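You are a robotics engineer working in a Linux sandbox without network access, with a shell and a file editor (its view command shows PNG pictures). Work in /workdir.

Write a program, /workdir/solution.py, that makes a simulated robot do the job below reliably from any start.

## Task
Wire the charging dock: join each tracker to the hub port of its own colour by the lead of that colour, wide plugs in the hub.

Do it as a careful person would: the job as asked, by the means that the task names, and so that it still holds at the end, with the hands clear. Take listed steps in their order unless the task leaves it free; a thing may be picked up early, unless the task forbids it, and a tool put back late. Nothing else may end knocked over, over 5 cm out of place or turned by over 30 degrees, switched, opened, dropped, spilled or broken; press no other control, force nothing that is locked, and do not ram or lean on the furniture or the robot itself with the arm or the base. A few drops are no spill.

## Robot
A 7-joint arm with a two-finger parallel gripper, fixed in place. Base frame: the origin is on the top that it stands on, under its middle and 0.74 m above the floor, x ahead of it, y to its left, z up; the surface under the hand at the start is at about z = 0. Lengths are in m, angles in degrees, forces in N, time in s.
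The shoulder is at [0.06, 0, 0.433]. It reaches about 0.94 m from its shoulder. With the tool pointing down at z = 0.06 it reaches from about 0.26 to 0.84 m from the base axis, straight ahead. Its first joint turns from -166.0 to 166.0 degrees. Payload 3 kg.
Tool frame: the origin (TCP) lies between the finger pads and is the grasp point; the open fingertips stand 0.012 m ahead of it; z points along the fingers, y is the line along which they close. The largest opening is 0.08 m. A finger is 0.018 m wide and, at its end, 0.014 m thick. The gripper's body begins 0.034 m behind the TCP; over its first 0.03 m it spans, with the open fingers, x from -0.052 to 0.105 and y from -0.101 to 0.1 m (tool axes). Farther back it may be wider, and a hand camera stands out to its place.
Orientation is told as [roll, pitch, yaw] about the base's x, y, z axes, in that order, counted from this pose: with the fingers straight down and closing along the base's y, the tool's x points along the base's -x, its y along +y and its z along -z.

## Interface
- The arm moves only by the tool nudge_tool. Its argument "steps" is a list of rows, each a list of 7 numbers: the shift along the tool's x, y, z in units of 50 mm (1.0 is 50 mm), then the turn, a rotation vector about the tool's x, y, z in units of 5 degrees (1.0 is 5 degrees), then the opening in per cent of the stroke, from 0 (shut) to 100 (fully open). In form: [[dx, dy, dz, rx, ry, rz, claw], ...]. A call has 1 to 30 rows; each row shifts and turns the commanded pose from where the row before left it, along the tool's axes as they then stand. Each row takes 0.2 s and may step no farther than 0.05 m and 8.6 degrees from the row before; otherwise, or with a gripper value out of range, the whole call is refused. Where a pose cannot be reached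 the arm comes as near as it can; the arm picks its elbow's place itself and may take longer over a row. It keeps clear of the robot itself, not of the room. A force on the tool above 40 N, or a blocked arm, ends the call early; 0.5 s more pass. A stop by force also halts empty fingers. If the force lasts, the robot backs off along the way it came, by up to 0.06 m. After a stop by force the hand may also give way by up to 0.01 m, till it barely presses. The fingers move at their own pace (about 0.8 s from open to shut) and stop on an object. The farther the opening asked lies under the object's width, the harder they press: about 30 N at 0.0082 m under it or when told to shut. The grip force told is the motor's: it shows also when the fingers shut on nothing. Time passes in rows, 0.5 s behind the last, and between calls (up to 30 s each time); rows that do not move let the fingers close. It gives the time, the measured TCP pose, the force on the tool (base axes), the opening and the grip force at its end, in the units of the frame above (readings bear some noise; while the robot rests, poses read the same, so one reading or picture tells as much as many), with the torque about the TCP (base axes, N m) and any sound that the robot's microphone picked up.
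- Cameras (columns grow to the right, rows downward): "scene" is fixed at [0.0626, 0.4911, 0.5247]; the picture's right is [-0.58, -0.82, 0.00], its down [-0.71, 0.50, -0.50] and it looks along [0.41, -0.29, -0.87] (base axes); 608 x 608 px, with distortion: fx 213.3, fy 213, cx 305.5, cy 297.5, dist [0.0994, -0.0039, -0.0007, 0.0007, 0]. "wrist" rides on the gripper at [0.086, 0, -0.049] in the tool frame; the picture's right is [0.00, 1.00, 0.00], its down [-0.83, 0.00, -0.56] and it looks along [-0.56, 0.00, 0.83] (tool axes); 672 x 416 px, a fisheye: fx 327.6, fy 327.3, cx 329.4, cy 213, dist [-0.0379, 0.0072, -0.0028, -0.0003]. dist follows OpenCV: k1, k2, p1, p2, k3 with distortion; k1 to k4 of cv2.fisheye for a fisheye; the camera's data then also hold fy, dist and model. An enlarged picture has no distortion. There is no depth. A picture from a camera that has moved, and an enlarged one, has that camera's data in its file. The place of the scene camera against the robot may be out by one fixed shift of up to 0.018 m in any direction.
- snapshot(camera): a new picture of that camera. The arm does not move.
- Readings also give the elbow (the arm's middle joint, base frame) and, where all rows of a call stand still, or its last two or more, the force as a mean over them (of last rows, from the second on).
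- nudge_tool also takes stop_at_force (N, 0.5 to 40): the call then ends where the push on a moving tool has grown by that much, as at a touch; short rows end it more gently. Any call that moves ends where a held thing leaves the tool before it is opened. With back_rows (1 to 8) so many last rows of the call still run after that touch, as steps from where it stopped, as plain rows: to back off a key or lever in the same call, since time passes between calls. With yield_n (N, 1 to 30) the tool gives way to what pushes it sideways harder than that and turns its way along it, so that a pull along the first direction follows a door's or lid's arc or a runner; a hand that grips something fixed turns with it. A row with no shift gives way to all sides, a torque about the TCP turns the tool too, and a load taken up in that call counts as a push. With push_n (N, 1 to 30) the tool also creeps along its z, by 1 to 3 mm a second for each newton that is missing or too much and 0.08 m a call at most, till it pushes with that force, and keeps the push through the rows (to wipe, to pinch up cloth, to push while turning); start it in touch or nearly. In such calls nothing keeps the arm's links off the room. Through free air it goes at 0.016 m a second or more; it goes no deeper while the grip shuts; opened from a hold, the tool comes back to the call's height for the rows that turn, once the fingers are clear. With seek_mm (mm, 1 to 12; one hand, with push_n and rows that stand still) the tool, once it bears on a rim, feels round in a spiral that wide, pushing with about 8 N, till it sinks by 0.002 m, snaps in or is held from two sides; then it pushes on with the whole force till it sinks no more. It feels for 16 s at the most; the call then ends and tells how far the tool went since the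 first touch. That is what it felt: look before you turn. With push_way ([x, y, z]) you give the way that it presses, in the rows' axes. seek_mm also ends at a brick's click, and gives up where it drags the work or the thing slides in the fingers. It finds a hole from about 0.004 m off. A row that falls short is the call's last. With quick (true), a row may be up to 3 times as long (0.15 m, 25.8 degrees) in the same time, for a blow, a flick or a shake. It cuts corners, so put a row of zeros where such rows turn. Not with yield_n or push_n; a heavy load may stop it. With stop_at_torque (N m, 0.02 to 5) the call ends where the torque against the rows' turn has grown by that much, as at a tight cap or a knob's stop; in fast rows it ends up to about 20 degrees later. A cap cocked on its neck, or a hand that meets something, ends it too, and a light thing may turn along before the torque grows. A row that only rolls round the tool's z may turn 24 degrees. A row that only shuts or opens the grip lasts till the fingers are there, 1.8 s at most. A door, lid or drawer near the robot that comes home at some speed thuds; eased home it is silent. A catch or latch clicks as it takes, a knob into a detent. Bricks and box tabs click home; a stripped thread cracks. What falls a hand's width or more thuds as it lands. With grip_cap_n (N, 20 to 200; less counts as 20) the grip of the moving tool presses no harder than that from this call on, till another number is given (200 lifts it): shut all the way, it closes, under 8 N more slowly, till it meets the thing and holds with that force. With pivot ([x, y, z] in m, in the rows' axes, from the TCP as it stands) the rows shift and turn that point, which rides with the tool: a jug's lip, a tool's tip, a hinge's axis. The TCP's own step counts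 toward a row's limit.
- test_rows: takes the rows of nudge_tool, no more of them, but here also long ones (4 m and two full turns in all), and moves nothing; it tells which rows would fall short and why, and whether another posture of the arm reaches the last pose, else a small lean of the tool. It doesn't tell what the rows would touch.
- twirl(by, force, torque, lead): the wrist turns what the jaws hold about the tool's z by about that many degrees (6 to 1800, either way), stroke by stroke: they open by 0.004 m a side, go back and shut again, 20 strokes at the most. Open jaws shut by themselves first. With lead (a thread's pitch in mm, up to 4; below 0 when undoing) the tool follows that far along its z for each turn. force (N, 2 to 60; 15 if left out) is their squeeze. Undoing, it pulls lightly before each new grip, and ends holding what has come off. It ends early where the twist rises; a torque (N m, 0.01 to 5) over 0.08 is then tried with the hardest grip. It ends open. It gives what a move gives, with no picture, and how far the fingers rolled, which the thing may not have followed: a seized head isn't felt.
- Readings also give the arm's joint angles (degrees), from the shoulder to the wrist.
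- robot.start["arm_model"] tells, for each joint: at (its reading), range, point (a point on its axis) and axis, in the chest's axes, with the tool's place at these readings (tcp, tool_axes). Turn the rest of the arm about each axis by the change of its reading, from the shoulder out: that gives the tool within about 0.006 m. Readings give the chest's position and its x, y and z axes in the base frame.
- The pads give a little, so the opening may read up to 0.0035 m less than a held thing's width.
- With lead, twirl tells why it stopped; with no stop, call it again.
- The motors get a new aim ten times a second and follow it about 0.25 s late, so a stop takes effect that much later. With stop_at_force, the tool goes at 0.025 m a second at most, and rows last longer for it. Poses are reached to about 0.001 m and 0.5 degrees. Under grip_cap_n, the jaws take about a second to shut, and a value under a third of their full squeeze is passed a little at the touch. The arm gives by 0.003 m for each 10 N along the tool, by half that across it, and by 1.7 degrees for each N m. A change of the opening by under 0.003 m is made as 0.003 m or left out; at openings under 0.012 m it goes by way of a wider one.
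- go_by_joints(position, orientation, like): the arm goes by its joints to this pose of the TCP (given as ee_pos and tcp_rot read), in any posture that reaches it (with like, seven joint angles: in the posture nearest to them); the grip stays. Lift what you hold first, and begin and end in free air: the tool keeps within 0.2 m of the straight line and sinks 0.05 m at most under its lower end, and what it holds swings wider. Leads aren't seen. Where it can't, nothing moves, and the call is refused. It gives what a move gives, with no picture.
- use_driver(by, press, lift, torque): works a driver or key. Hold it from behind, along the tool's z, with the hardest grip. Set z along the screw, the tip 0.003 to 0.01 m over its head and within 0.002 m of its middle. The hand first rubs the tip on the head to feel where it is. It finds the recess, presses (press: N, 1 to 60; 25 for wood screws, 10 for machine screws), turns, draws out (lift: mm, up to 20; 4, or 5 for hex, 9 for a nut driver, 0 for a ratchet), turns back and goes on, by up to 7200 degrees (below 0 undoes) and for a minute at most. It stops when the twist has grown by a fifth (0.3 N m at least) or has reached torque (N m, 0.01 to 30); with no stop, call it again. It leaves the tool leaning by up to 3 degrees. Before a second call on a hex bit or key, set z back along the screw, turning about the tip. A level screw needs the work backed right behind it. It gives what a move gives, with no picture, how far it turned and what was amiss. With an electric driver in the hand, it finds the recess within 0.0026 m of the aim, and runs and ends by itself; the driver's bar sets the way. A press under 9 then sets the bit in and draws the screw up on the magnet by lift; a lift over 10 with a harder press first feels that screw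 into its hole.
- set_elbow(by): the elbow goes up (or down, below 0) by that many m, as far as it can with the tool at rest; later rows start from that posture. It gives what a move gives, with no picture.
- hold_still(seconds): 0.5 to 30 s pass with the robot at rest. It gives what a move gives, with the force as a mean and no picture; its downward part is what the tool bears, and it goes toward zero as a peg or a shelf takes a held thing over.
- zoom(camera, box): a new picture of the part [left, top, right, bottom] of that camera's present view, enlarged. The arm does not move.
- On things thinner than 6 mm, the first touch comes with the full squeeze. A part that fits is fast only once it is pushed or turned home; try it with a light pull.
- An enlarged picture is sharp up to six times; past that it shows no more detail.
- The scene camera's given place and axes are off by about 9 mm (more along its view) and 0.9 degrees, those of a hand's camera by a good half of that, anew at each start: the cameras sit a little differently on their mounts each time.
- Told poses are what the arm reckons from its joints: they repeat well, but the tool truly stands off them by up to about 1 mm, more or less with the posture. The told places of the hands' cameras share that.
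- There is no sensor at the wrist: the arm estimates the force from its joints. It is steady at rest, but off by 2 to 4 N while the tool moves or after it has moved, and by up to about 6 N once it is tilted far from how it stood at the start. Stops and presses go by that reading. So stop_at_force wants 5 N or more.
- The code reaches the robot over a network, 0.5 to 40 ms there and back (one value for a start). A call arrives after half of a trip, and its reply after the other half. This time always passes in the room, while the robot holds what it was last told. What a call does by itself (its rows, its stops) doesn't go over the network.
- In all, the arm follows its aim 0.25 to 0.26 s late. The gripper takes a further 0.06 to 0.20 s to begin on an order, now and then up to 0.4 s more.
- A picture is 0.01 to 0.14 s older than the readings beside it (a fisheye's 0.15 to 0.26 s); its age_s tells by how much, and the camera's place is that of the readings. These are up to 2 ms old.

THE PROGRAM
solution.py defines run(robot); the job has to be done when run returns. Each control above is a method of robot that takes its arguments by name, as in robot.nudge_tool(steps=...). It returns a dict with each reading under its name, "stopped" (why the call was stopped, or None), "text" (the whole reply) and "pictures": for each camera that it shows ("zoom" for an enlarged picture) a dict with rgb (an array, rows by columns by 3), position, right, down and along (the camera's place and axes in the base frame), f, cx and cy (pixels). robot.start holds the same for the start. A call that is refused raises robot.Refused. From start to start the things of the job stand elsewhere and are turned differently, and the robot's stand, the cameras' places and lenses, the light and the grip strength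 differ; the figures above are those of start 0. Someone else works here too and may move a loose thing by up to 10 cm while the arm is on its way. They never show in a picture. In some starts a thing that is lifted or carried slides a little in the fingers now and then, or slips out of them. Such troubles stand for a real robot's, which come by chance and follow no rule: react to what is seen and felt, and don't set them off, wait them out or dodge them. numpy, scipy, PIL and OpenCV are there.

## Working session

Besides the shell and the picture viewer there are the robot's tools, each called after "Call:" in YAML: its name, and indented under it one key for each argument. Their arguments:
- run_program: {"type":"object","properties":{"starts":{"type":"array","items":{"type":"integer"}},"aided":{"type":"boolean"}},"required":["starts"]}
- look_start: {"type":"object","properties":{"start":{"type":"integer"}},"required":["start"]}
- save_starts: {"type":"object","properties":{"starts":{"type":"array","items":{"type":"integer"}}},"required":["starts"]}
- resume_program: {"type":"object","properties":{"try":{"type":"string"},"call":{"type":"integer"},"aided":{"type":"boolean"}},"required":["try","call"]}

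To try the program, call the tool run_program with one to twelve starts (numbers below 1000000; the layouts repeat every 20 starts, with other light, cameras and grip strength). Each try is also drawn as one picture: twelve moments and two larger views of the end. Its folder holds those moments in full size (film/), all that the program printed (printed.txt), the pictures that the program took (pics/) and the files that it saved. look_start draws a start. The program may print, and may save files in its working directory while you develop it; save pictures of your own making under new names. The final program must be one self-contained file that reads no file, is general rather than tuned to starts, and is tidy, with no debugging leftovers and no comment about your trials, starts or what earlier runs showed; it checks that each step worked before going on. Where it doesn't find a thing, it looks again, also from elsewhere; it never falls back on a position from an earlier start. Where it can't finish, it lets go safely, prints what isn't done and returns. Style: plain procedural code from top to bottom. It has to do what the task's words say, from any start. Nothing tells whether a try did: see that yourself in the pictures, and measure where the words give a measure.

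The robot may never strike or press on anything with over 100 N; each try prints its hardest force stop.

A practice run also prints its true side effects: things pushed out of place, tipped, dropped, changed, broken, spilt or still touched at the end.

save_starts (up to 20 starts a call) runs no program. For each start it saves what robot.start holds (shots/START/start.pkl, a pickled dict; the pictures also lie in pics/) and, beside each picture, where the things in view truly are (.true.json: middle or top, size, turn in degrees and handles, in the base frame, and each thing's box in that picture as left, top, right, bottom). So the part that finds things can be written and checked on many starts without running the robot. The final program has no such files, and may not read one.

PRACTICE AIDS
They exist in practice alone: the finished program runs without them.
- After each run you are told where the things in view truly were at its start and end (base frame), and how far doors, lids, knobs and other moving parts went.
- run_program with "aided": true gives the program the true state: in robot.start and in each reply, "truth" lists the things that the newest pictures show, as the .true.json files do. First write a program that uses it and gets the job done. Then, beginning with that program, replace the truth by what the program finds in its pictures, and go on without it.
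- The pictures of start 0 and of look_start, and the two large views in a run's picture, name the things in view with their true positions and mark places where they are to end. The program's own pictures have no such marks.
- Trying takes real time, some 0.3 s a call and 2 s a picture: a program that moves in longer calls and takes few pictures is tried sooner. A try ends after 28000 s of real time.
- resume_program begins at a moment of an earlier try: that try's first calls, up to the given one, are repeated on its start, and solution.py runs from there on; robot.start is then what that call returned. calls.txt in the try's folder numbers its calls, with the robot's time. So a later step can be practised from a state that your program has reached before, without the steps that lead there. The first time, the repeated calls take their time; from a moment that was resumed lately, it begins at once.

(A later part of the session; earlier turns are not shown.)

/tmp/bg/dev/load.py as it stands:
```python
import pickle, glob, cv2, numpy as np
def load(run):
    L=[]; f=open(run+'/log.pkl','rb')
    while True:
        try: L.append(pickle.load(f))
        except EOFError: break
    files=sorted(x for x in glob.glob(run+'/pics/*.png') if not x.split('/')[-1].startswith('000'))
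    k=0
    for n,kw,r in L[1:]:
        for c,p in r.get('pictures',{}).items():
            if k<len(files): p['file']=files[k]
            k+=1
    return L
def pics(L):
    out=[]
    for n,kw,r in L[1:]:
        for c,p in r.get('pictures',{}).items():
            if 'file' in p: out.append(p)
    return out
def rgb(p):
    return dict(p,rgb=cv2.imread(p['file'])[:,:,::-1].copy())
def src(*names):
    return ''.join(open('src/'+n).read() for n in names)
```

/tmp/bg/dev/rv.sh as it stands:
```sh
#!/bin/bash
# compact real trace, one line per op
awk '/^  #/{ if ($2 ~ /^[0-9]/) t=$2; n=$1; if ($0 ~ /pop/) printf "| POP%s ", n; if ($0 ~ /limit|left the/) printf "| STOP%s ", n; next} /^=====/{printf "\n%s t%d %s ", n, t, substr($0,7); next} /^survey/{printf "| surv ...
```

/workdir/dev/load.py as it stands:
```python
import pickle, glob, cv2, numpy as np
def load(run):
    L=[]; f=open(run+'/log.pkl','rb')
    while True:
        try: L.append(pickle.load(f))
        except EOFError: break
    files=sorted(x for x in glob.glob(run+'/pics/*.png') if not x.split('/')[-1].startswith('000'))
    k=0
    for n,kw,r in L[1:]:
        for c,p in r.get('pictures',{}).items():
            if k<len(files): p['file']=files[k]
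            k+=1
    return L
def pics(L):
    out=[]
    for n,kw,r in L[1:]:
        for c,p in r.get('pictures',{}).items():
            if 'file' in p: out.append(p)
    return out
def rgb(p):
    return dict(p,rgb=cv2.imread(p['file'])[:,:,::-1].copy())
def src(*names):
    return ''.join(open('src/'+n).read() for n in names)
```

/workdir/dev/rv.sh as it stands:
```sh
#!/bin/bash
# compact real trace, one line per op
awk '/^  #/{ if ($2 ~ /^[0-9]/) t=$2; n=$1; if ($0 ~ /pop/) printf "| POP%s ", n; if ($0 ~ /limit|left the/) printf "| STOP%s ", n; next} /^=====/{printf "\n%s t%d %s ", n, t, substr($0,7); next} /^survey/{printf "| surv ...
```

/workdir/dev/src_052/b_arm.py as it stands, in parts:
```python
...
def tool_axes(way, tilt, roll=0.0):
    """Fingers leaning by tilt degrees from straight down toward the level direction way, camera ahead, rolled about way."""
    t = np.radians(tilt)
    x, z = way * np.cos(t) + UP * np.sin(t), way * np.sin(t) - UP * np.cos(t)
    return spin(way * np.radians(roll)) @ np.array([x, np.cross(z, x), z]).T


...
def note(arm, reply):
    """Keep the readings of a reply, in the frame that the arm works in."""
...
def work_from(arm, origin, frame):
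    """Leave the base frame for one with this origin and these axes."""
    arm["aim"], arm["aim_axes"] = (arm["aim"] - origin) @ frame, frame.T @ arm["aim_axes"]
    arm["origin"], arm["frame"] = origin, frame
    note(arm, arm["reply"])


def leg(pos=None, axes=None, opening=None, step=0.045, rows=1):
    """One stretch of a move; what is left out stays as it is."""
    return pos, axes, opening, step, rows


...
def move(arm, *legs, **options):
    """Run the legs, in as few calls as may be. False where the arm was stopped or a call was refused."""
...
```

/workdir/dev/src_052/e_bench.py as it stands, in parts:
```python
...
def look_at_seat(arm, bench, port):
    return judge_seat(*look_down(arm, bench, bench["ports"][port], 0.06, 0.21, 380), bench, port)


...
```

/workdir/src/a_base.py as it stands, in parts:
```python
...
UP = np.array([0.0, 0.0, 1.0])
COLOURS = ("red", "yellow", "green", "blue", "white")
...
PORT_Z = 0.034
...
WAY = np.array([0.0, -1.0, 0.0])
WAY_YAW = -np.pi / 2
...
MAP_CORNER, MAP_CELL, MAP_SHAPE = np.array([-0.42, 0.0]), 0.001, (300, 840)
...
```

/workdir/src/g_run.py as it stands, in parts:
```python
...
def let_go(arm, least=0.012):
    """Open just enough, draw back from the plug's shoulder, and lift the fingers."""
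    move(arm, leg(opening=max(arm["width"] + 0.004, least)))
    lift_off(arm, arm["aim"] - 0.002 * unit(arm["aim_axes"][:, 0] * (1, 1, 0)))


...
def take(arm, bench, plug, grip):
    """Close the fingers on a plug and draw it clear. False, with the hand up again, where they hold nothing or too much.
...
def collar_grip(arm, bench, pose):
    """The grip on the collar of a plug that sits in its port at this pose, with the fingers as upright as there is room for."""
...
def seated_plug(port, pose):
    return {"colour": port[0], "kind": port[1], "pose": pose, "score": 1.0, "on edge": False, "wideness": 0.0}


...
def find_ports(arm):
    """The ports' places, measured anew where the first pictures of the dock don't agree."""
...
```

View /tmp/m.png

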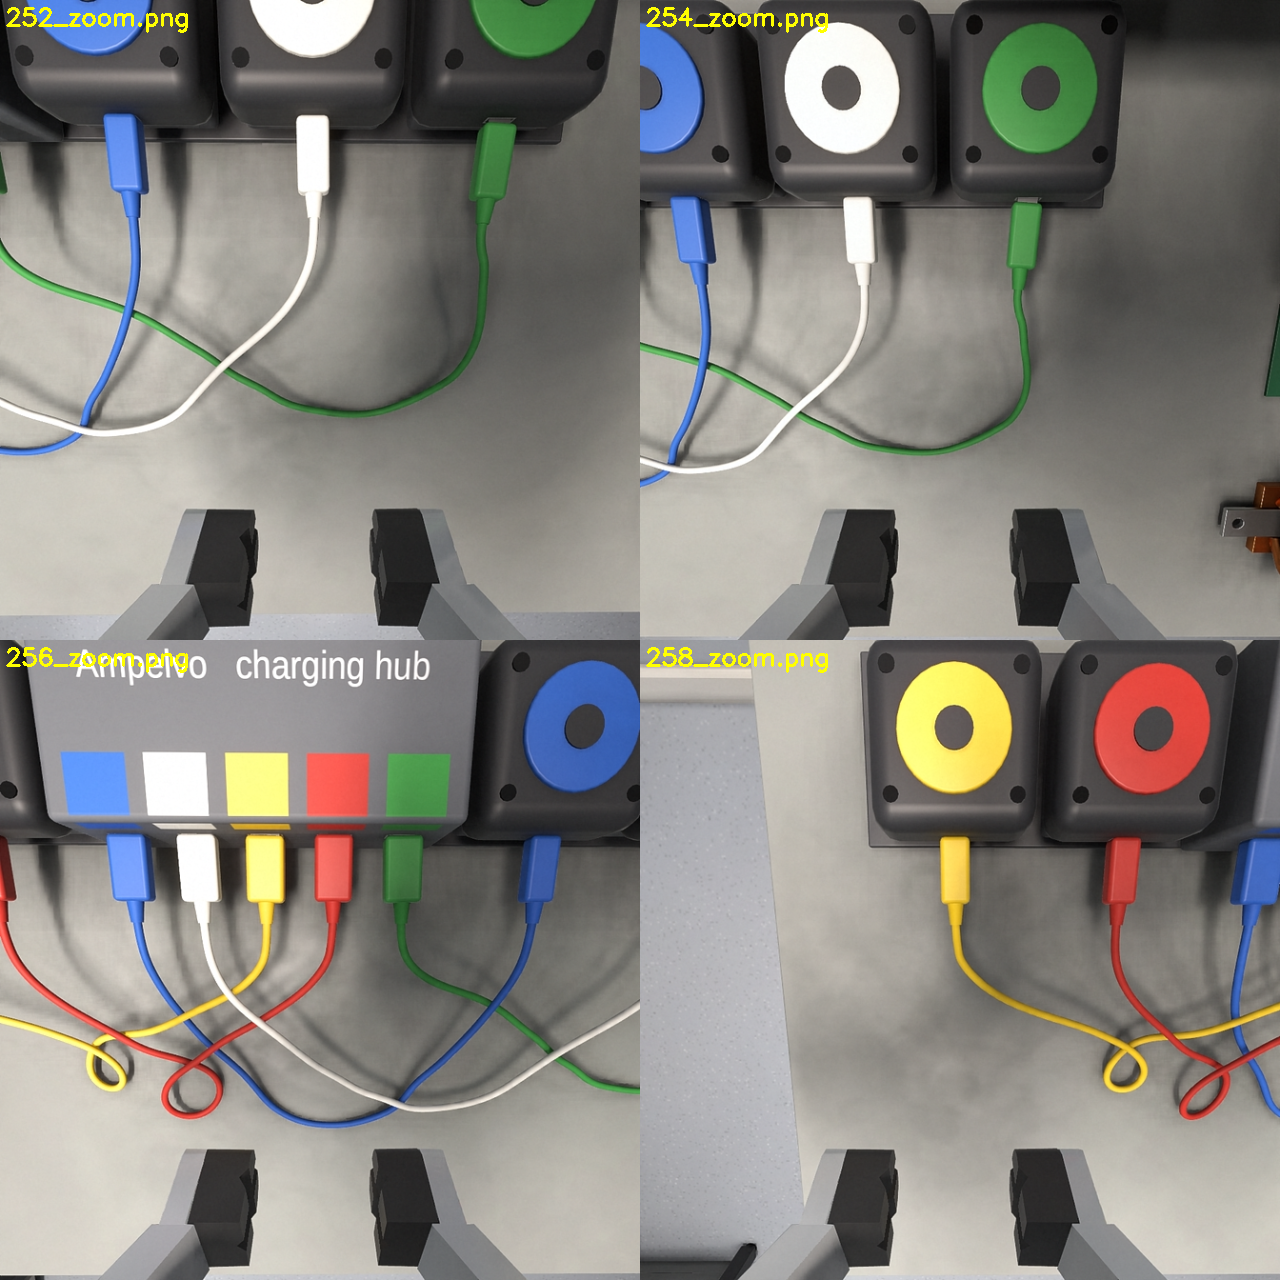

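```bash
cd /workdir && cp solution.py dev/final_053.py && python3 - <<'E'
import glob,cv2,numpy as np
names=['037','045','048','050','059','068','070','090','093']
ims=[]
for n in names:
    im=cv2.resize(cv2.imread(f'runs/053_start450/pics/{n}_zoom.png'),(500,500)); cv2.putText(im,n,(5,25),0,0.8,(0,255,255),2); ims.append(im)
cv2.imwrite('/tmp/m.png',np.vstack([np.hstack(ims[i:i+3]) for i in (0,3,6)]))
E
cat dev/mk.sh; ls dev; ls src; cat dev/pops.py
```

```text
#!/bin/bash
cd /workdir; cat src/[a-z]_*.py "$@" dev/harness.py > solution.py; python3 -m py_compile solution.py && wc -l solution.py
a.png
b.png
ba0.py
ba1.py
cal.py
calcmp.py
cams.py
ci.py
cv.py
det.py
e1.py
e10.py
e2.py
e3.py
e4.py
e5.py
e6.py
e7.py
e8.py
e9.py
ex1.py
fake.py
ff.py
final.sh
final_053.py
first.py
fit.py
flat.py
fv.sh
gh.py
harness.py
hub.py
ih2.py
ih3.py
inhand.py
inhand034.pkl
ins.py
ins2.py
ins3.py
lay.py
layouts.pkl
lib0.py
load.py
m_scene0.png
m_scene1.png
m_wrist0.png
m_wrist1.png
mk.sh
mont.py
mp.py
ops.py
ord.sh
ov.py
phys.py
pl0.py
pl1.py
pops.py
recal.py
recal2.py
rp.py
rs.sh
rv.sh
sec.py
show.py
six.py
six_all.py
six_b.py
six_cal.py
six_rep.py
six_val.py
src_013
src_014
src_015
src_017
src_018
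src_019
src_022
src_023
src_024
src_025
src_034
src_035
src_037
src_041
src_042
src_043
src_044
src_050
src_052
stub.py
sv.py
t1.py
t10.py
t2.py
t3.py
t4.py
t5.py
t6.py
t7.py
t8.py
t9.py
t_hand.py
top0.py
tr.py
tr.sh
trouble.py
tv0.py
tv1.py
wdiff.py
wset.pkl
wset.py
wshow.py
wtest.py
x0.py
x1.py
x2.py
y0.py
y1.py
y2.py
y3.py
y4.py
z_exp.py
z_rest.py
zm.py
a_base.py
b_arm.py
c_dock.py
d_plugs.py
d_qheld.py
e_bench.py
f_grip.py
g_run.py
import sys,re,glob
for run in sys.argv[1:]:
    try: lines=open(run+'/trace.txt').read().split('\n')
    except: continue
    for i,l in enumerate(lines):
        if l.startswith('  #') and ('pop' in l or 'passed its limit' in l):
            j=i
            while j>0 and not lines[j].startswith('====='): j-=1
            if 'unplug' in lines[j] and 'limit' not in l: continue
            ctx=[x[:40] for x in lines[j:i] if not x.startswith('  #')]
            prev=[x for x in lines[max(0,i-4):i] if x.startswith('  #') and ' F ' in x][-2:]
            print(run[5:], '|', ctx[0][6:], '|', ctx[-1])
            for x in prev+[l]: print('      ', re.sub(r'\[[-\d, ]+\] ','',x)[:150])
```

View /tmp/m.png

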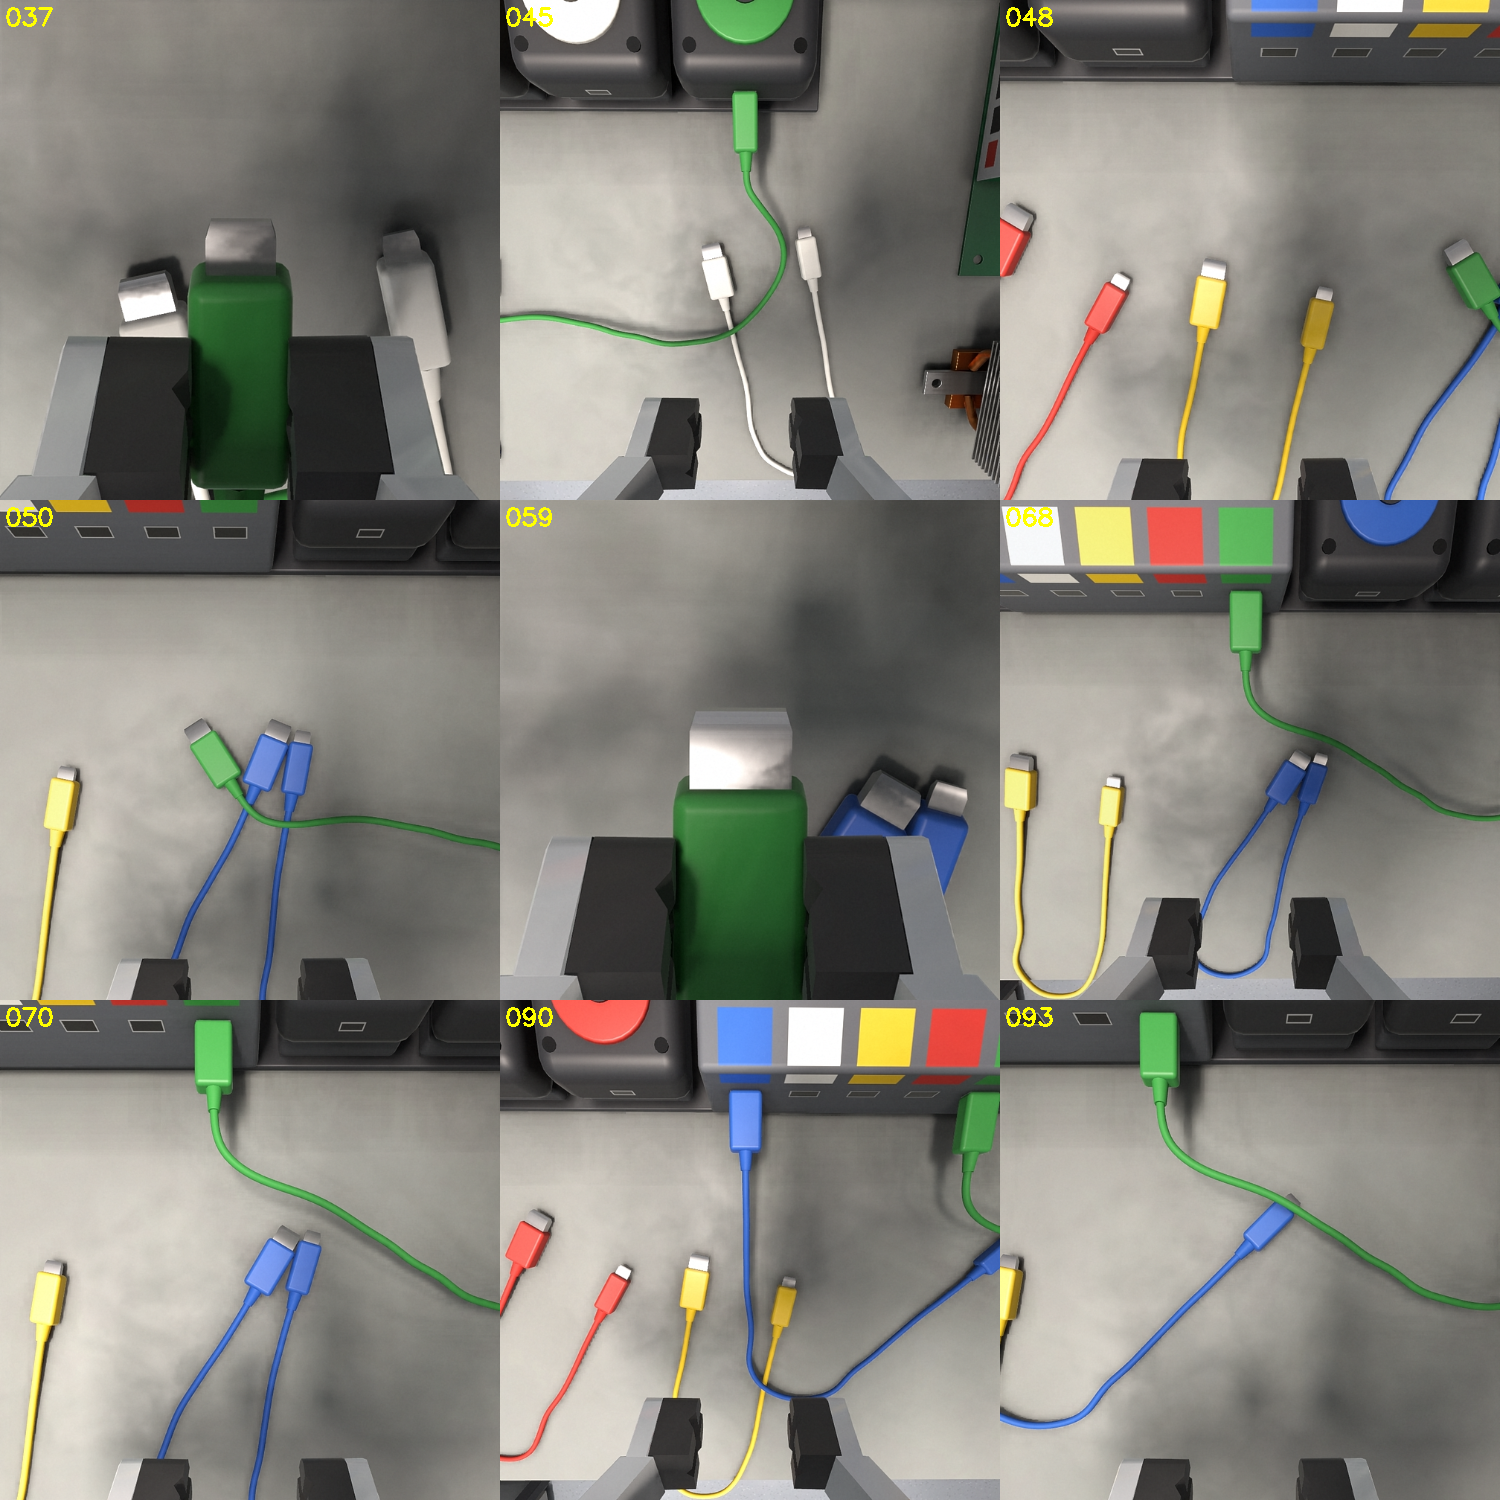

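```bash
cd /workdir && python3 - <<'E'
import glob,cv2,numpy as np
names=['111','192','195','206','218','226','234','236','238','245','252','254']
ims=[]
for n in names:
    im=cv2.resize(cv2.imread(f'runs/053_start450/pics/{n}_zoom.png'),(480,480)); cv2.putText(im,n,(5,25),0,0.8,(0,255,255),2); ims.append(im)
cv2.imwrite('/tmp/m.png',np.vstack([np.hstack(ims[i:i+4]) for i in (0,4,8)]))
E
cat dev/harness.py; cat dev/z_exp.py | head -60; cat dev/rs.sh
```

```text
import pickle as _pickle, time as _time
_inner = run
np.set_printoptions(suppress=True, linewidth=200, legacy='1.25')
LOG = []
class _Spy:
    def __init__(s, robot):
        s._r = robot; s.start = robot.start; s.Refused = robot.Refused; s.n = 0; s.truth = {}
        s.f = open('log.pkl', 'wb'); _pickle.dump(('start', {}, robot.start), s.f); s.keep(robot.start)
    def keep(s, r):
        for t in r.get('truth', []) or []: s.truth[t['name']] = t
    def __getattr__(s, name):
        f = getattr(s._r, name)
        def call(**kw):
            r = f(**kw); s.n += 1; s.keep(r)
            q = dict(r); q['pictures'] = {c: {k: v for k, v in p.items() if k != 'rgb'} for c, p in r.get('pictures', {}).items()}
            _pickle.dump((name, kw, q), s.f); s.f.flush()
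            if 'ee_pos' in r:
                print('  #%d' % s.n, r['t'], r['ee_pos'], r['tcp_rot'], 'F', r['force'], 'w', r['gripper_width'], r['grasp_force'], [round(j) for j in r['joint angles']], r.get('heard', ''), r['stopped'] or '', file=s.out)
            else: print('  #%d' % s.n, name, kw if name != 'test_rows' else r['text'], file=s.out)
            s.out.flush()
            return r
        return call
def run(robot):
    import builtins
    spy = _Spy(robot); spy.out = open('trace.txt', 'w'); plain = builtins.print
    def both(*a, **k):
        if 'file' in k: return plain(*a, **k)
        plain(*a, file=spy.out); spy.out.flush()
        if str(a[0]).startswith(('Not', 'All')): plain(*a)
    globals()['print'] = both
    t0 = _time.time()
    try: _inner(spy)
    finally: plain('real s', round(_time.time() - t0), 'cpu', round(_time.process_time(), 1))


def run(robot):
    arm = {"robot": robot, "mount": np.zeros(6), "opening": 0.08, "origin": np.zeros(3), "frame": np.eye(3), "popped": False, "snapped": False}
    note(arm, robot.start)
    hub = search_hub(arm, False)
    work_from(arm, np.r_[hub["middle"][0], hub["middle"][1] + 0.012, 0], np.eye(3))
    arm["opening"] = 0.022
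    for x, y, h, tilt in ((0, 0.14, 0.27, 29), (-0.07, 0.12, 0.27, 25), (0, 0.10, 0.27, 30), (0, 0.10, 0.21, 28), (0, 0.05, 0.21, 14), (0.0, 0.2, 0.21, 45)):
        camera_to(arm, np.array([x, y, h]), WAY, tilt)
        out = []
        for size, middle in ((None, None), (416, (330, 208)), (330, (330, 170)), (200, (330, 208))):
            v = look(arm, size, middle)
            P = np.array([[a, b, 0] for a in np.linspace(-0.03, 0.03, 7) for b in np.linspace(0.085, 0.125, 7)])
            Q = np.array([[a + x, b, 0] for a in np.linspace(-0.07, -0.04, 7) for b in np.linspace(0.085, 0.125, 7)])
            out.append((size, np.median(sample(v["rgb"], project(v, P)), 0).tolist(), np.median(sample(v["rgb"], project(v, Q)), 0).tolist(), round(v["rgb"].mean())))
        print("All", x, y, h, *out, sep="\n   ")
#!/bin/bash
# shorter real trace
dev/rv.sh $1 2000 | sed -E 's/\| in hand (wide|narrow) ([0-9.]+) \[[^]]*\] ([0-9.]+) \[[^ ]+ [^ ]+ [^ ]+ [^ ]+ ([^]]*)\]/| ih \2 \3 p\4/g; s/seek snap ([-0-9.]+) \[[^]]*\]/SNAP/g; s/stopped in row [0-9]+: the force on the tool changed[^[]*\[[^]]*\]/stop/g; s/\| seat [a-z]+ [a-z]+ ([0-9.]+) \[[^ ]+ ([^ ]+) [^ ]+ ([^ ]+) [^]]*\]/| s \1 \2 \3/g; s/^\| calibration.*//' | cut -c1-${2:-330}
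```

View /tmp/m.png

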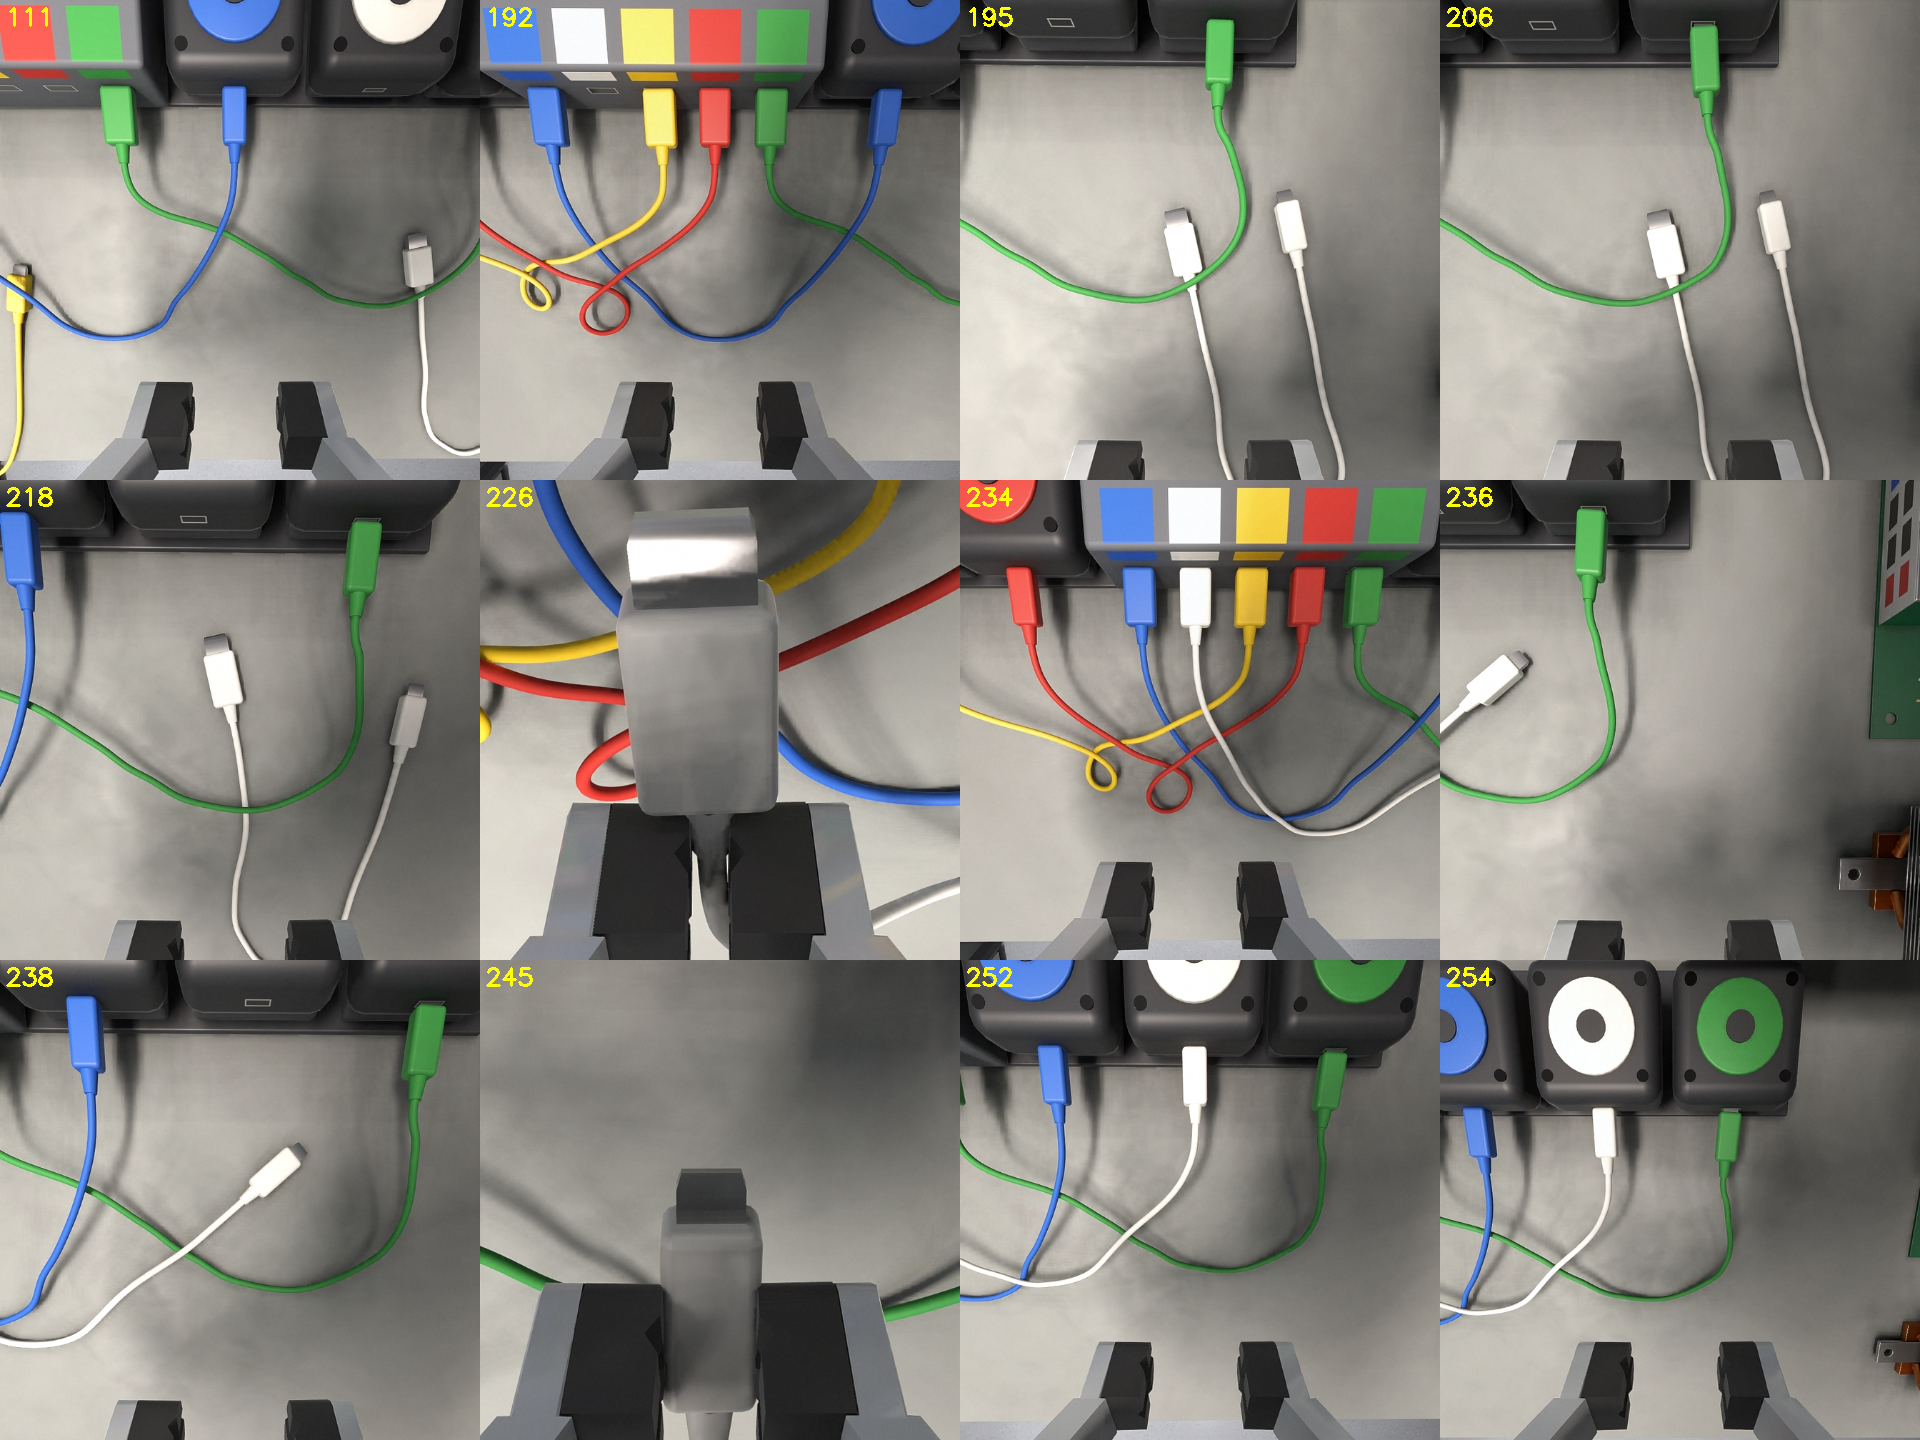

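```bash
cd /workdir && cat > dev/z_pull.py <<'E'


def run(robot):
    arm = {"robot": robot, "mount": np.zeros(6), "opening": 0.026, "origin": np.zeros(3), "frame": np.eye(3), "popped": False, "snapped": False}
    note(arm, robot.start)
    ports = find_ports(arm)
    arm["opening"] = 0.022
    bench = {"ports": ports, "seated": set(ports), "proud": set(), "on edge": set(), "plugs": [], "moved": None, "waiting": None,
             "limits": dict.fromkeys(ports, 0.0177), "tries": dict.fromkeys(ports, 0), "reseated": dict.fromkeys(ports, 0),
             "patience": dict.fromkeys(ports, 9), "missed": {port: [] for port in ports}, "laid": {port: [] for port in ports},
             "map": {colour: np.zeros(MAP_SHAPE, np.float32) for colour in COLOURS}}
    for port in ports:
        pose = look_at_seat(arm, bench, port)
        print("All seat", port, np.round(pose, 4), port in bench["proud"])
    for port in (("green", "narrow"), ("blue", "narrow")):
        pose = look_at_seat(arm, bench, port)
        grip = dict(collar_grip(arm, bench, pose), hold="body", place=-0.005, tilt=14, axes=tool_axes(WAY, 14), opening=0.019,
                    tip=pose[:3] - 0.005 * WAY - 0.003 * UP)
        bench["seated"].discard(port)
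        ok = take(arm, bench, seated_plug(port, pose), grip)
        print("All took", port, ok, arm["width"], arm["reply"].get("heard"))
        if ok:
            y0 = arm["pos"][1]
            for k in range(14):
                move(arm, leg(arm["aim"] - 0.0007 * WAY), leg(rows=2))
                print("All pull", k, round((arm["pos"][1] - y0) * 1000, 2), arm["reply"]["force"], arm["reply"].get("heard"))
                if arm["popped"]:
                    break
            arm["popped"] = False
            let_go(arm)
        bench["seated"].add(port)
        print("All after", np.round(look_at_seat(arm, bench, port), 4))
E
dev/mk.sh dev/z_pull.py
```

```text
1923 solution.py
```

Call:
resume_program:
  try: "053_start450"
  call: 222
  aided: false

```text
start 450: the program crashed; ended at 349 s after 0 calls; force stops 0; side effects: none; picture: runs/054_start450/film.png
truly, at the start (base frame, m): red lead middle [0.599, 0.448, 0.002]; wide red plug middle [0.572, 0.347, 0.005], turned 148.0 degrees; narrow red plug middle [0.522, 0.38, 0.005], turned 148.0 degrees; yellow lead middle [0.457, 0.48, 0.002]; wide yellow plug middle [0.467, 0.376, 0.005], turned 169.0 degrees; narrow yellow plug middle [0.408, 0.389, 0.005], turned 169.0 degrees; green lead middle [0.366, 0.363, 0.003]; wide green plug middle [0.442, 0.295, 0.005], turned 169.0 degrees; narrow green plug middle [0.383, 0.308, 0.005], turned 169.0 degrees; blue lead middle [0.329, 0.463, 0.002]; wide blue plug middle [0.344, 0.36, 0.005], turned 171.0 degrees; narrow blue plug middle [0.285, 0.37, 0.005], turned 171.0 degrees; white lead middle [0.08, 0.46, 0.002]; wide white plug middle [0.131, 0.369, 0.005], turned -167.0 degrees; narrow white plug middle [0.072, 0.357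, 0.005], turned -167.0 degrees
truly, at the end (base frame, m): red lead middle [0.422, 0.363, 0.02]; wide red plug middle [0.346, 0.284, 0.034], turned 180.0 degrees; narrow red plug middle [0.493, 0.286, 0.034], turned -180.0 degrees; yellow lead middle [0.47, 0.354, 0.021]; wide yellow plug middle [0.375, 0.285, 0.034], turned 179.0 degrees; narrow yellow plug middle [0.565, 0.286, 0.034], turned -179.0 degrees; green lead middle [0.196, 0.362, 0.018]; wide green plug middle [0.316, 0.285, 0.034], turned -178.0 degrees; narrow green plug middle [0.115, 0.288, 0.034], turned 176.0 degrees; blue lead middle [0.346, 0.373, 0.016]; wide blue plug middle [0.433, 0.284, 0.034], turned 180.0 degrees; narrow blue plug middle [0.257, 0.286, 0.034], turned 180.0 degrees; white lead middle [0.294, 0.367, 0.022]; wide white plug middle [0.404, 0.285, 0.034], turned -179.0 degrees; narrow white plug middle [0.185, 0.286, 0.034], turned -179.0 degrees; cooler middle [-0.058, 0.443, 0.053], turned 180.0 degrees
real s 0 cpu 0.6
Traceback (most recent call last):
  File "solution.py", line 1922, in run
    try: _inner(spy)
         ~~~~~~^^^^^
  File "solution.py", line 1862, in run
    ports = find_ports(arm)
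  File "solution.py", line 1793, in find_ports
    hub = search_hub(arm, afresh)
  File "solution.py", line 457, in search_hub
    views = [make_view(arm["robot"].start["pictures"][camera]) for camera in ("wrist", "scene")]
                       ~~~~~~~~~~~~~~~~~~~~~~~~~~~~~~^^^^^^^^
KeyError: 'wrist'
```

```bash
cd /workdir && cat > dev/z_pull.py <<'E'


def run(robot):
    arm = {"robot": robot, "mount": np.zeros(6), "opening": 0.026, "origin": np.zeros(3), "frame": np.eye(3), "popped": False, "snapped": False}
    note(arm, robot.start)
    work_from(arm, np.array([0.375, 0.2713, 0.0]), np.eye(3))
    ports = {("green", "narrow"): 0.115 - 0.375, ("blue", "narrow"): 0.257 - 0.375}
    bench = {"ports": ports, "seated": set(), "proud": set(), "on edge": set(), "plugs": [], "moved": None, "waiting": None,
             "tries": dict.fromkeys(ports, 0)}
    for port, y in ((("green", "narrow"), 0.0167), (("blue", "narrow"), 0.0147)):
        pose = np.array([ports[port], y, PORT_Z, WAY_YAW])
        grip = dict(collar_grip(arm, bench, pose), hold="body", place=-0.005, tilt=14, axes=tool_axes(WAY, 14), opening=0.019,
                    tip=pose[:3] - 0.005 * WAY - 0.003 * UP)
        ok = take(arm, bench, seated_plug(port, pose), grip)
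        print("All took", port, ok, arm["width"], arm["reply"].get("heard"))
        if ok:
            y0 = arm["pos"][1]
            for k in range(16):
                move(arm, leg(arm["aim"] - 0.0007 * WAY), leg(rows=2))
                print("All pull", k, round((arm["pos"][1] - y0) * 1000, 2), arm["reply"]["force"], arm["reply"].get("heard"))
                if arm["popped"]:
                    break
            arm["popped"] = False
            let_go(arm)
E
dev/mk.sh dev/z_pull.py
```

```text
1915 solution.py
```

Call:
resume_program:
  try: "053_start450"
  call: 222
  aided: false

```text
start 450: the program ran to its end; ended at 389 s after 32 calls; force stops 0; side effects: none; picture: runs/055_start450/film.png
truly, at the start (base frame, m): red lead middle [0.599, 0.448, 0.002]; wide red plug middle [0.572, 0.347, 0.005], turned 148.0 degrees; narrow red plug middle [0.522, 0.38, 0.005], turned 148.0 degrees; yellow lead middle [0.457, 0.48, 0.002]; wide yellow plug middle [0.467, 0.376, 0.005], turned 169.0 degrees; narrow yellow plug middle [0.408, 0.389, 0.005], turned 169.0 degrees; green lead middle [0.366, 0.363, 0.003]; wide green plug middle [0.442, 0.295, 0.005], turned 169.0 degrees; narrow green plug middle [0.383, 0.308, 0.005], turned 169.0 degrees; blue lead middle [0.329, 0.463, 0.002]; wide blue plug middle [0.344, 0.36, 0.005], turned 171.0 degrees; narrow blue plug middle [0.285, 0.37, 0.005], turned 171.0 degrees; white lead middle [0.08, 0.46, 0.002]; wide white plug middle [0.131, 0.369, 0.005], turned -167.0 degrees; narrow white plug middle [0.072, 0.357, 0.005], turned -167.0 degrees
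truly, at the end (base frame, m): red lead middle [0.422, 0.363, 0.02]; wide red plug middle [0.346, 0.284, 0.034], turned 180.0 degrees; narrow red plug middle [0.493, 0.286, 0.034], turned -180.0 degrees; yellow lead middle [0.47, 0.354, 0.021]; wide yellow plug middle [0.375, 0.285, 0.034], turned 179.0 degrees; narrow yellow plug middle [0.565, 0.286, 0.034], turned -179.0 degrees; green lead middle [0.205, 0.369, 0.008]; wide green plug middle [0.317, 0.285, 0.034], turned -178.0 degrees; narrow green plug middle [0.111, 0.294, 0.005], turned 151.0 degrees; blue lead middle [0.356, 0.38, 0.013]; wide blue plug middle [0.433, 0.284, 0.034], turned 180.0 degrees; narrow blue plug middle [0.256, 0.298, 0.008], turned 155.0 degrees; white lead middle [0.295, 0.367, 0.023]; wide white plug middle [0.404, 0.285, 0.034], turned -179.0 degrees; narrow white plug middle [0.185, 0.286, 0.034], turned 179.0 degrees; cooler middle [-0.058, 0.443, 0.053], turned 180.0 degrees
All took ('green', 'narrow') True 0.0115 None
All pull 0 0.1 [-5.2, -3.2, -0.2] None
All pull 1 0.0 [-7.1, -6.3, 12.4] None
All pull 2 0.2 [-4.8, -2.3, -0.7] None
All pull 3 0.4 [-2.9, -4.8, -6.4] None
All pull 4 0.5 [-5.0, -8.5, 3.7] None
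All pull 5 0.8 [-4.7, -7.7, 1.7] None
All pull 6 5.0 [-0.5, -0.3, -0.8] pop
All took ('blue', 'narrow') True 0.0115 None
All pull 0 0.0 [0.6, 0.4, 2.2] None
All pull 1 0.1 [-0.6, -3.6, 12.4] None
All pull 2 0.1 [5.3, -2.4, -6.4] None
All pull 3 0.2 [1.5, -5.1, 3.9] None
All pull 4 0.6 [1.7, -8.1, 12.7] None
All pull 5 0.7 [5.4, -7.2, 1.2] None
All pull 6 0.8 [3.4, -10.2, 3.4] None
All pull 7 1.0 [1.1, -10.9, 9.8] None
All pull 8 1.1 [5.7, -9.1, -4.8] None
All pull 9 2.3 [0.8, -12.0, 7.7] None
All pull 10 2.5 [-0.2, -12.4, 9.2] None
All pull 11 2.7 [2.5, -10.7, -2.8] None
All pull 12 9.7 [-2.6, -0.4, -0.7] pop
real s 61 cpu 0.5
```

```bash
cd /workdir && cp dev/final_053.py solution.py && grep -n '#dbg' src/e_bench.py src/g_run.py | cut -c1-220; grep -h '^seat\|^ *seat' runs/052_start403/trace.txt | head -30; ls runs | grep -E '^(043|047|050|052)_' | wc -l
```

```text
src/e_bench.py:95:    print("survey", [(p["colour"][0] + p["kind"][0], round(p["score"], 2), *(p["pose"][:2] * 1000).round().astype(int).tolist(), round((np.degrees(p["pose"][3]) + 270) % 360 - 180)) for p in bench["plug
src/e_bench.py:150:    print("seat", *port, round(score, 2), ((pose - home) * 1000).round(1))  #dbg
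src/g_run.py:58:    print("pat", round((arm["pos"] - low)[2] * 1000, 1))  #dbg
src/g_run.py:65:    print("higher", arm["width"])  #dbg
src/g_run.py:95:        print("take failed", round(left * 1000, 1), arm["width"])  #dbg
src/g_run.py:103:    else: print("take failed", round(left * 1000, 1))  #dbg
src/g_run.py:171:    print("put down", (plug["pose"][:2] * 1000).round(), round((np.degrees(plug["pose"][3]) + 270) % 360 - 180))  #dbg
src/g_run.py:204:            print("in hand", kind, round(score, 2), ((level - expected) * 1000).round(1), round(free_score, 2), ((free - expected) * 1000).round(1))  #dbg
src/g_run.py:241:    print("press", arm["snapped"], still_pushing, arm["width"], arm["reply"]["force"])  #dbg
src/g_run.py:257:        print("seek", "snap" * arm["snapped"], round(short * 1000, 1), arm["reply"].get("the tool went since the first touch"))  #dbg
src/g_run.py:269:    print("short", round(short * 1000, 1))  #dbg
src/g_run.py:339:    print("=====", *port, "unplug")  #dbg
src/g_run.py:377:    print("=====", plug["colour"], plug["kind"], round(plug["score"], 2), (plug["pose"][:2] * 1000).round(1), round((np.degrees(plug["pose"][3]) + 270) % 360 - 180), plug["on edge"], round(plug["wideness
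src/g_run.py:408:    print("=====", *port, "proud")  #dbg
src/g_run.py:467:    print(ports)  #dbg
src/g_run.py:494:        if arm["reply"]["t"] > LIMIT: break  #dbg
src/g_run.py:496:    look(arm)  #dbg
src/g_run.py:499:LIMIT = 1600  #dbg
seat green narrow 0.8 [-0.1 -1.2  0.  -8.9]
seat green wide 0.96 [  0.7  -0.6   0.  -39.8]
seat yellow narrow 0.6 [-0.1  0.3  0.   4. ]
seat yellow wide 0.63 [ 0.2 -0.6  0.   5.4]
seat blue wide 0.77 [ 0.1 -1.5  0.   6.2]
seat blue narrow 0.65 [ 0.  -1.2  0.   7.7]
seat red narrow 0.86 [0.2 0.4 0.  6. ]
seat red wide 0.76 [ 0.1 -1.6  0.  -7.8]
seat white wide 0.97 [-0.2 -1.4  0.   2.3]
seat white narrow 0.98 [  0.3  -1.2   0.  -16.1]
seat green narrow 0.87 [   2.1   -0.4    0.  -148.7]
seat white narrow 0.77 [ 0.6 -1.1  0.  11. ]
seat blue narrow 0.64 [ 0.1 -1.5  0.  -1.4]
seat blue wide 0.78 [  0.   -1.    0.  -10.7]
seat green wide 0.93 [-0.9 -0.6  0.  38.1]
seat red wide 0.73 [ 0.  -0.9  0.  -5.4]
seat white wide 0.75 [ -0.3  -1.1   0.  -21.8]
seat yellow wide 0.71 [ -0.    0.2   0.  -12.1]
seat red narrow 0.68 [ -2.4  -0.    0.  157.9]
seat yellow narrow 0.64 [-0.4  0.2  0.   9. ]
seat green narrow 0.83 [   1.9   -0.5    0.  -151.2]
seat red narrow 0.72 [ -2.5   0.2   0.  172.5]
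seat green narrow 0.84 [   2.3   -0.8    0.  -139.2]
seat green narrow 0.79 [ -0.2  -1.7   0.  -11.8]
seat red narrow 0.73 [ -2.5   0.    0.  167.6]
seat red narrow 0.7 [ 0.1 -1.1  0.  15.4]
seat red narrow 0.67 [-0.2 -1.1  0.  17.8]
seat yellow narrow 0.64 [-0.5  0.4  0.   7. ]
seat blue narrow 0.63 [ 0.3 -1.   0.  -5.3]
seat blue wide 0.78 [ 0.  -0.8  0.  -7.3]
48
```

```bash
cd /workdir && cat > dev/creep.py <<'E'
import glob,re,sys,numpy as np
rows=[]
for run in sorted(sum([glob.glob(f'runs/{n}_start*') for n in sys.argv[1:]],[])):
    try: lines=open(run+'/trace.txt').read().split('\n')
    except: continue
    first={}; last={}; pending=None
    for l in lines:
        if l.startswith('====='):
            w=l.split(); pending=(w[1],w[2])
        m=re.match(r'seat (\w+) (\w+) ([\d.]+) \[(.*)\]',l)
        if m:
            port=(m[1],m[2]); v=[float(x) for x in m[4].split()]
            if port==pending or port not in first: first[port]=v; pending=None if port==pending else pending
            last[port]=v+[float(m[3])]
    for p in first: rows.append((run[5:],p,first[p][1],last[p][1],last[p][3],last[p][4]))
d=np.array([r[3]-r[2] for r in rows]); 
print(len(d),'mean',d.mean().round(2),'sd',d.std().round(2))
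print(np.histogram(d,np.arange(-2.5,3.1,0.25)))
print('first',np.histogram([r[2] for r in rows],np.arange(-3,3.1,0.5)))
for r in sorted(rows,key=lambda r:r[2]-r[3])[:25]: print(r, round(r[3]-r[2],1))
E
python3 dev/creep.py 043 047 050 052; cat dev/recal.py | head -40
```

```text
478 mean 0.22 sd 0.8
(array([  1,   0,   1,   1,   4,   2,   5,  16,  49,  58, 133,  56,  68,
        32,  23,  10,  10,   4,   3,   1,   0,   0]), array([-2.5 , -2.25, -2.  , -1.75, -1.5 , -1.25, -1.  , -0.75, -0.5 ,
       -0.25,  0.  ,  0.25,  0.5 ,  0.75,  1.  ,  1.25,  1.5 ,  1.75,
        2.  ,  2.25,  2.5 ,  2.75,  3.  ]))
first (array([  2,   7,  58, 140, 110,  75,  57,  20,   6,   1,   1,   0]), array([-3. , -2.5, -2. , -1.5, -1. , -0.5,  0. ,  0.5,  1. ,  1.5,  2. ,
        2.5,  3. ]))
('047_start363', ('yellow', 'wide'), -1.3, 1.0, -10.2, 0.72) 2.3
('047_start378', ('yellow', 'wide'), -1.4, 0.8, -0.2, 0.71) 2.2
('050_start416', ('yellow', 'wide'), -1.7, 0.3, -21.5, 0.6) 2.0
('052_start264', ('yellow', 'wide'), -1.8, 0.2, 38.2, 0.55) 2.0
('043_start344', ('yellow', 'wide'), -1.6, 0.3, -24.4, 0.63) 1.9
('047_start351', ('yellow', 'wide'), -1.2, 0.7, -8.1, 0.75) 1.9
('052_start410', ('yellow', 'wide'), -1.2, 0.6, -31.3, 0.59) 1.8
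('052_start412', ('yellow', 'wide'), -1.4, 0.4, -19.8, 0.66) 1.8
('043_start324', ('green', 'wide'), -1.8, -0.1, 9.9, 0.82) 1.7
('052_start409', ('blue', 'narrow'), -1.5, 0.2, -2.8, 0.57) 1.7
('052_start424', ('yellow', 'wide'), -1.7, -0.0, 3.7, 0.87) 1.7
('043_start324', ('red', 'wide'), -1.3, 0.3, -1.6, 0.65) 1.6
('047_start360', ('yellow', 'wide'), -0.9, 0.7, -1.6, 0.69) 1.6
('043_start320', ('yellow', 'wide'), -1.3, 0.2, -19.9, 0.6) 1.5
('047_start378', ('red', 'wide'), -2.0, -0.5, 3.3, 0.77) 1.5
('050_start418', ('red', 'wide'), -1.7, -0.2, 4.8, 0.66) 1.5
('052_start410', ('red', 'narrow'), -1.4, 0.1, 60.5, 0.6) 1.5
('052_start424', ('green', 'narrow'), -1.3, 0.2, -154.8, 0.8) 1.5
('043_start313', ('white', 'narrow'), -2.2, -0.8, 10.6, 0.84) 1.4
('047_start330', ('green', 'narrow'), -1.5, -0.1, -149.4, 0.81) 1.4
('052_start415', ('yellow', 'wide'), -0.4, 1.0, -47.5, 0.68) 1.4
('043_start306', ('yellow', 'wide'), -1.0, 0.3, -32.5, 0.63) 1.3
('047_start342', ('red', 'narrow'), -2.0, -0.7, 26.2, 0.65) 1.3
('047_start369', ('yellow', 'wide'), -0.8, 0.5, -22.9, 0.66) 1.3
('052_start264', ('blue', 'narrow'), -1.6, -0.3, -128.7, 0.76) 1.3
"""replay measure_dock on a run's pictures"""
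import sys,re,glob,io,contextlib; sys.path.insert(0,'dev')
from load import *
np.set_printoptions(suppress=True,linewidth=200,legacy='1.25')
exec(''.join(open(f).read() for f in sorted(glob.glob('src/[a-z]_*.py'))))
def replay(run):
    L=load(run)
    n=[int(m[1]) for l in open(run+'/trace.txt') for m in [re.match(r'\s+#(\d+)',l)] if m]
    last=0; cal=None
    for l in open(run+'/trace.txt'):
        m=re.match(r'\s+#(\d+)',l)
        if m: last=int(m[1])
        if l.startswith('calibration'): cal=last
    zs=[i for i in range(1,cal+1) if L[i][0]=='zoom'][-7:]
    V=[]
    for i in zs:
        p=list(L[i][2]['pictures'].values())[0]
        v=make_view(rgb(p)); v['age']=p.get('age_s'); V.append(v)
    g=[re.findall(r'\[(.*?)\]',l) for l in open(run+'/trace.txt') if l.startswith('calibration')][-1]; p=np.array(g[1].split(),float)/1000
    V[0]['hub']=dict(middle=dock_points(p,[0,-0.012,HUB_TOP]),yaw=p[3],order=['green','red','yellow','white','blue'])
    return V
def run_cal(V,hub=None):
    global look,camera_to,work_from
    it=iter(V); look=lambda *a:next(it); camera_to=lambda *a:True
    out={}
    def work_from(arm,o,F): out['pose']=np.r_[o,np.arctan2(F[1,0],F[0,0])]
    hub=V[0]['hub']
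    arm={}
    ports=measure_dock(arm,hub)
    return arm.get('mount'),out.get('pose'),ports
if __name__=='__main__':
    for run in sys.argv[1:]:
        V=replay(run); print(run,[v['age'] for v in V])
        mount,pose,ports=run_cal(V)
        outlines=hub_outlines()+[(rim_corners(x,'narrow'),True,False) for (c,k),x in ports.items() if k=='narrow']
        ims=[]
        for v in V:
            m=mounted(v,mount); im=v['rgb'][:,:,::-1].copy()
            loc,found,nor=outline_marks(m,pose,outlines,3)
            r=((project(m,dock_points(pose,loc))-found)*nor).sum(1)
```

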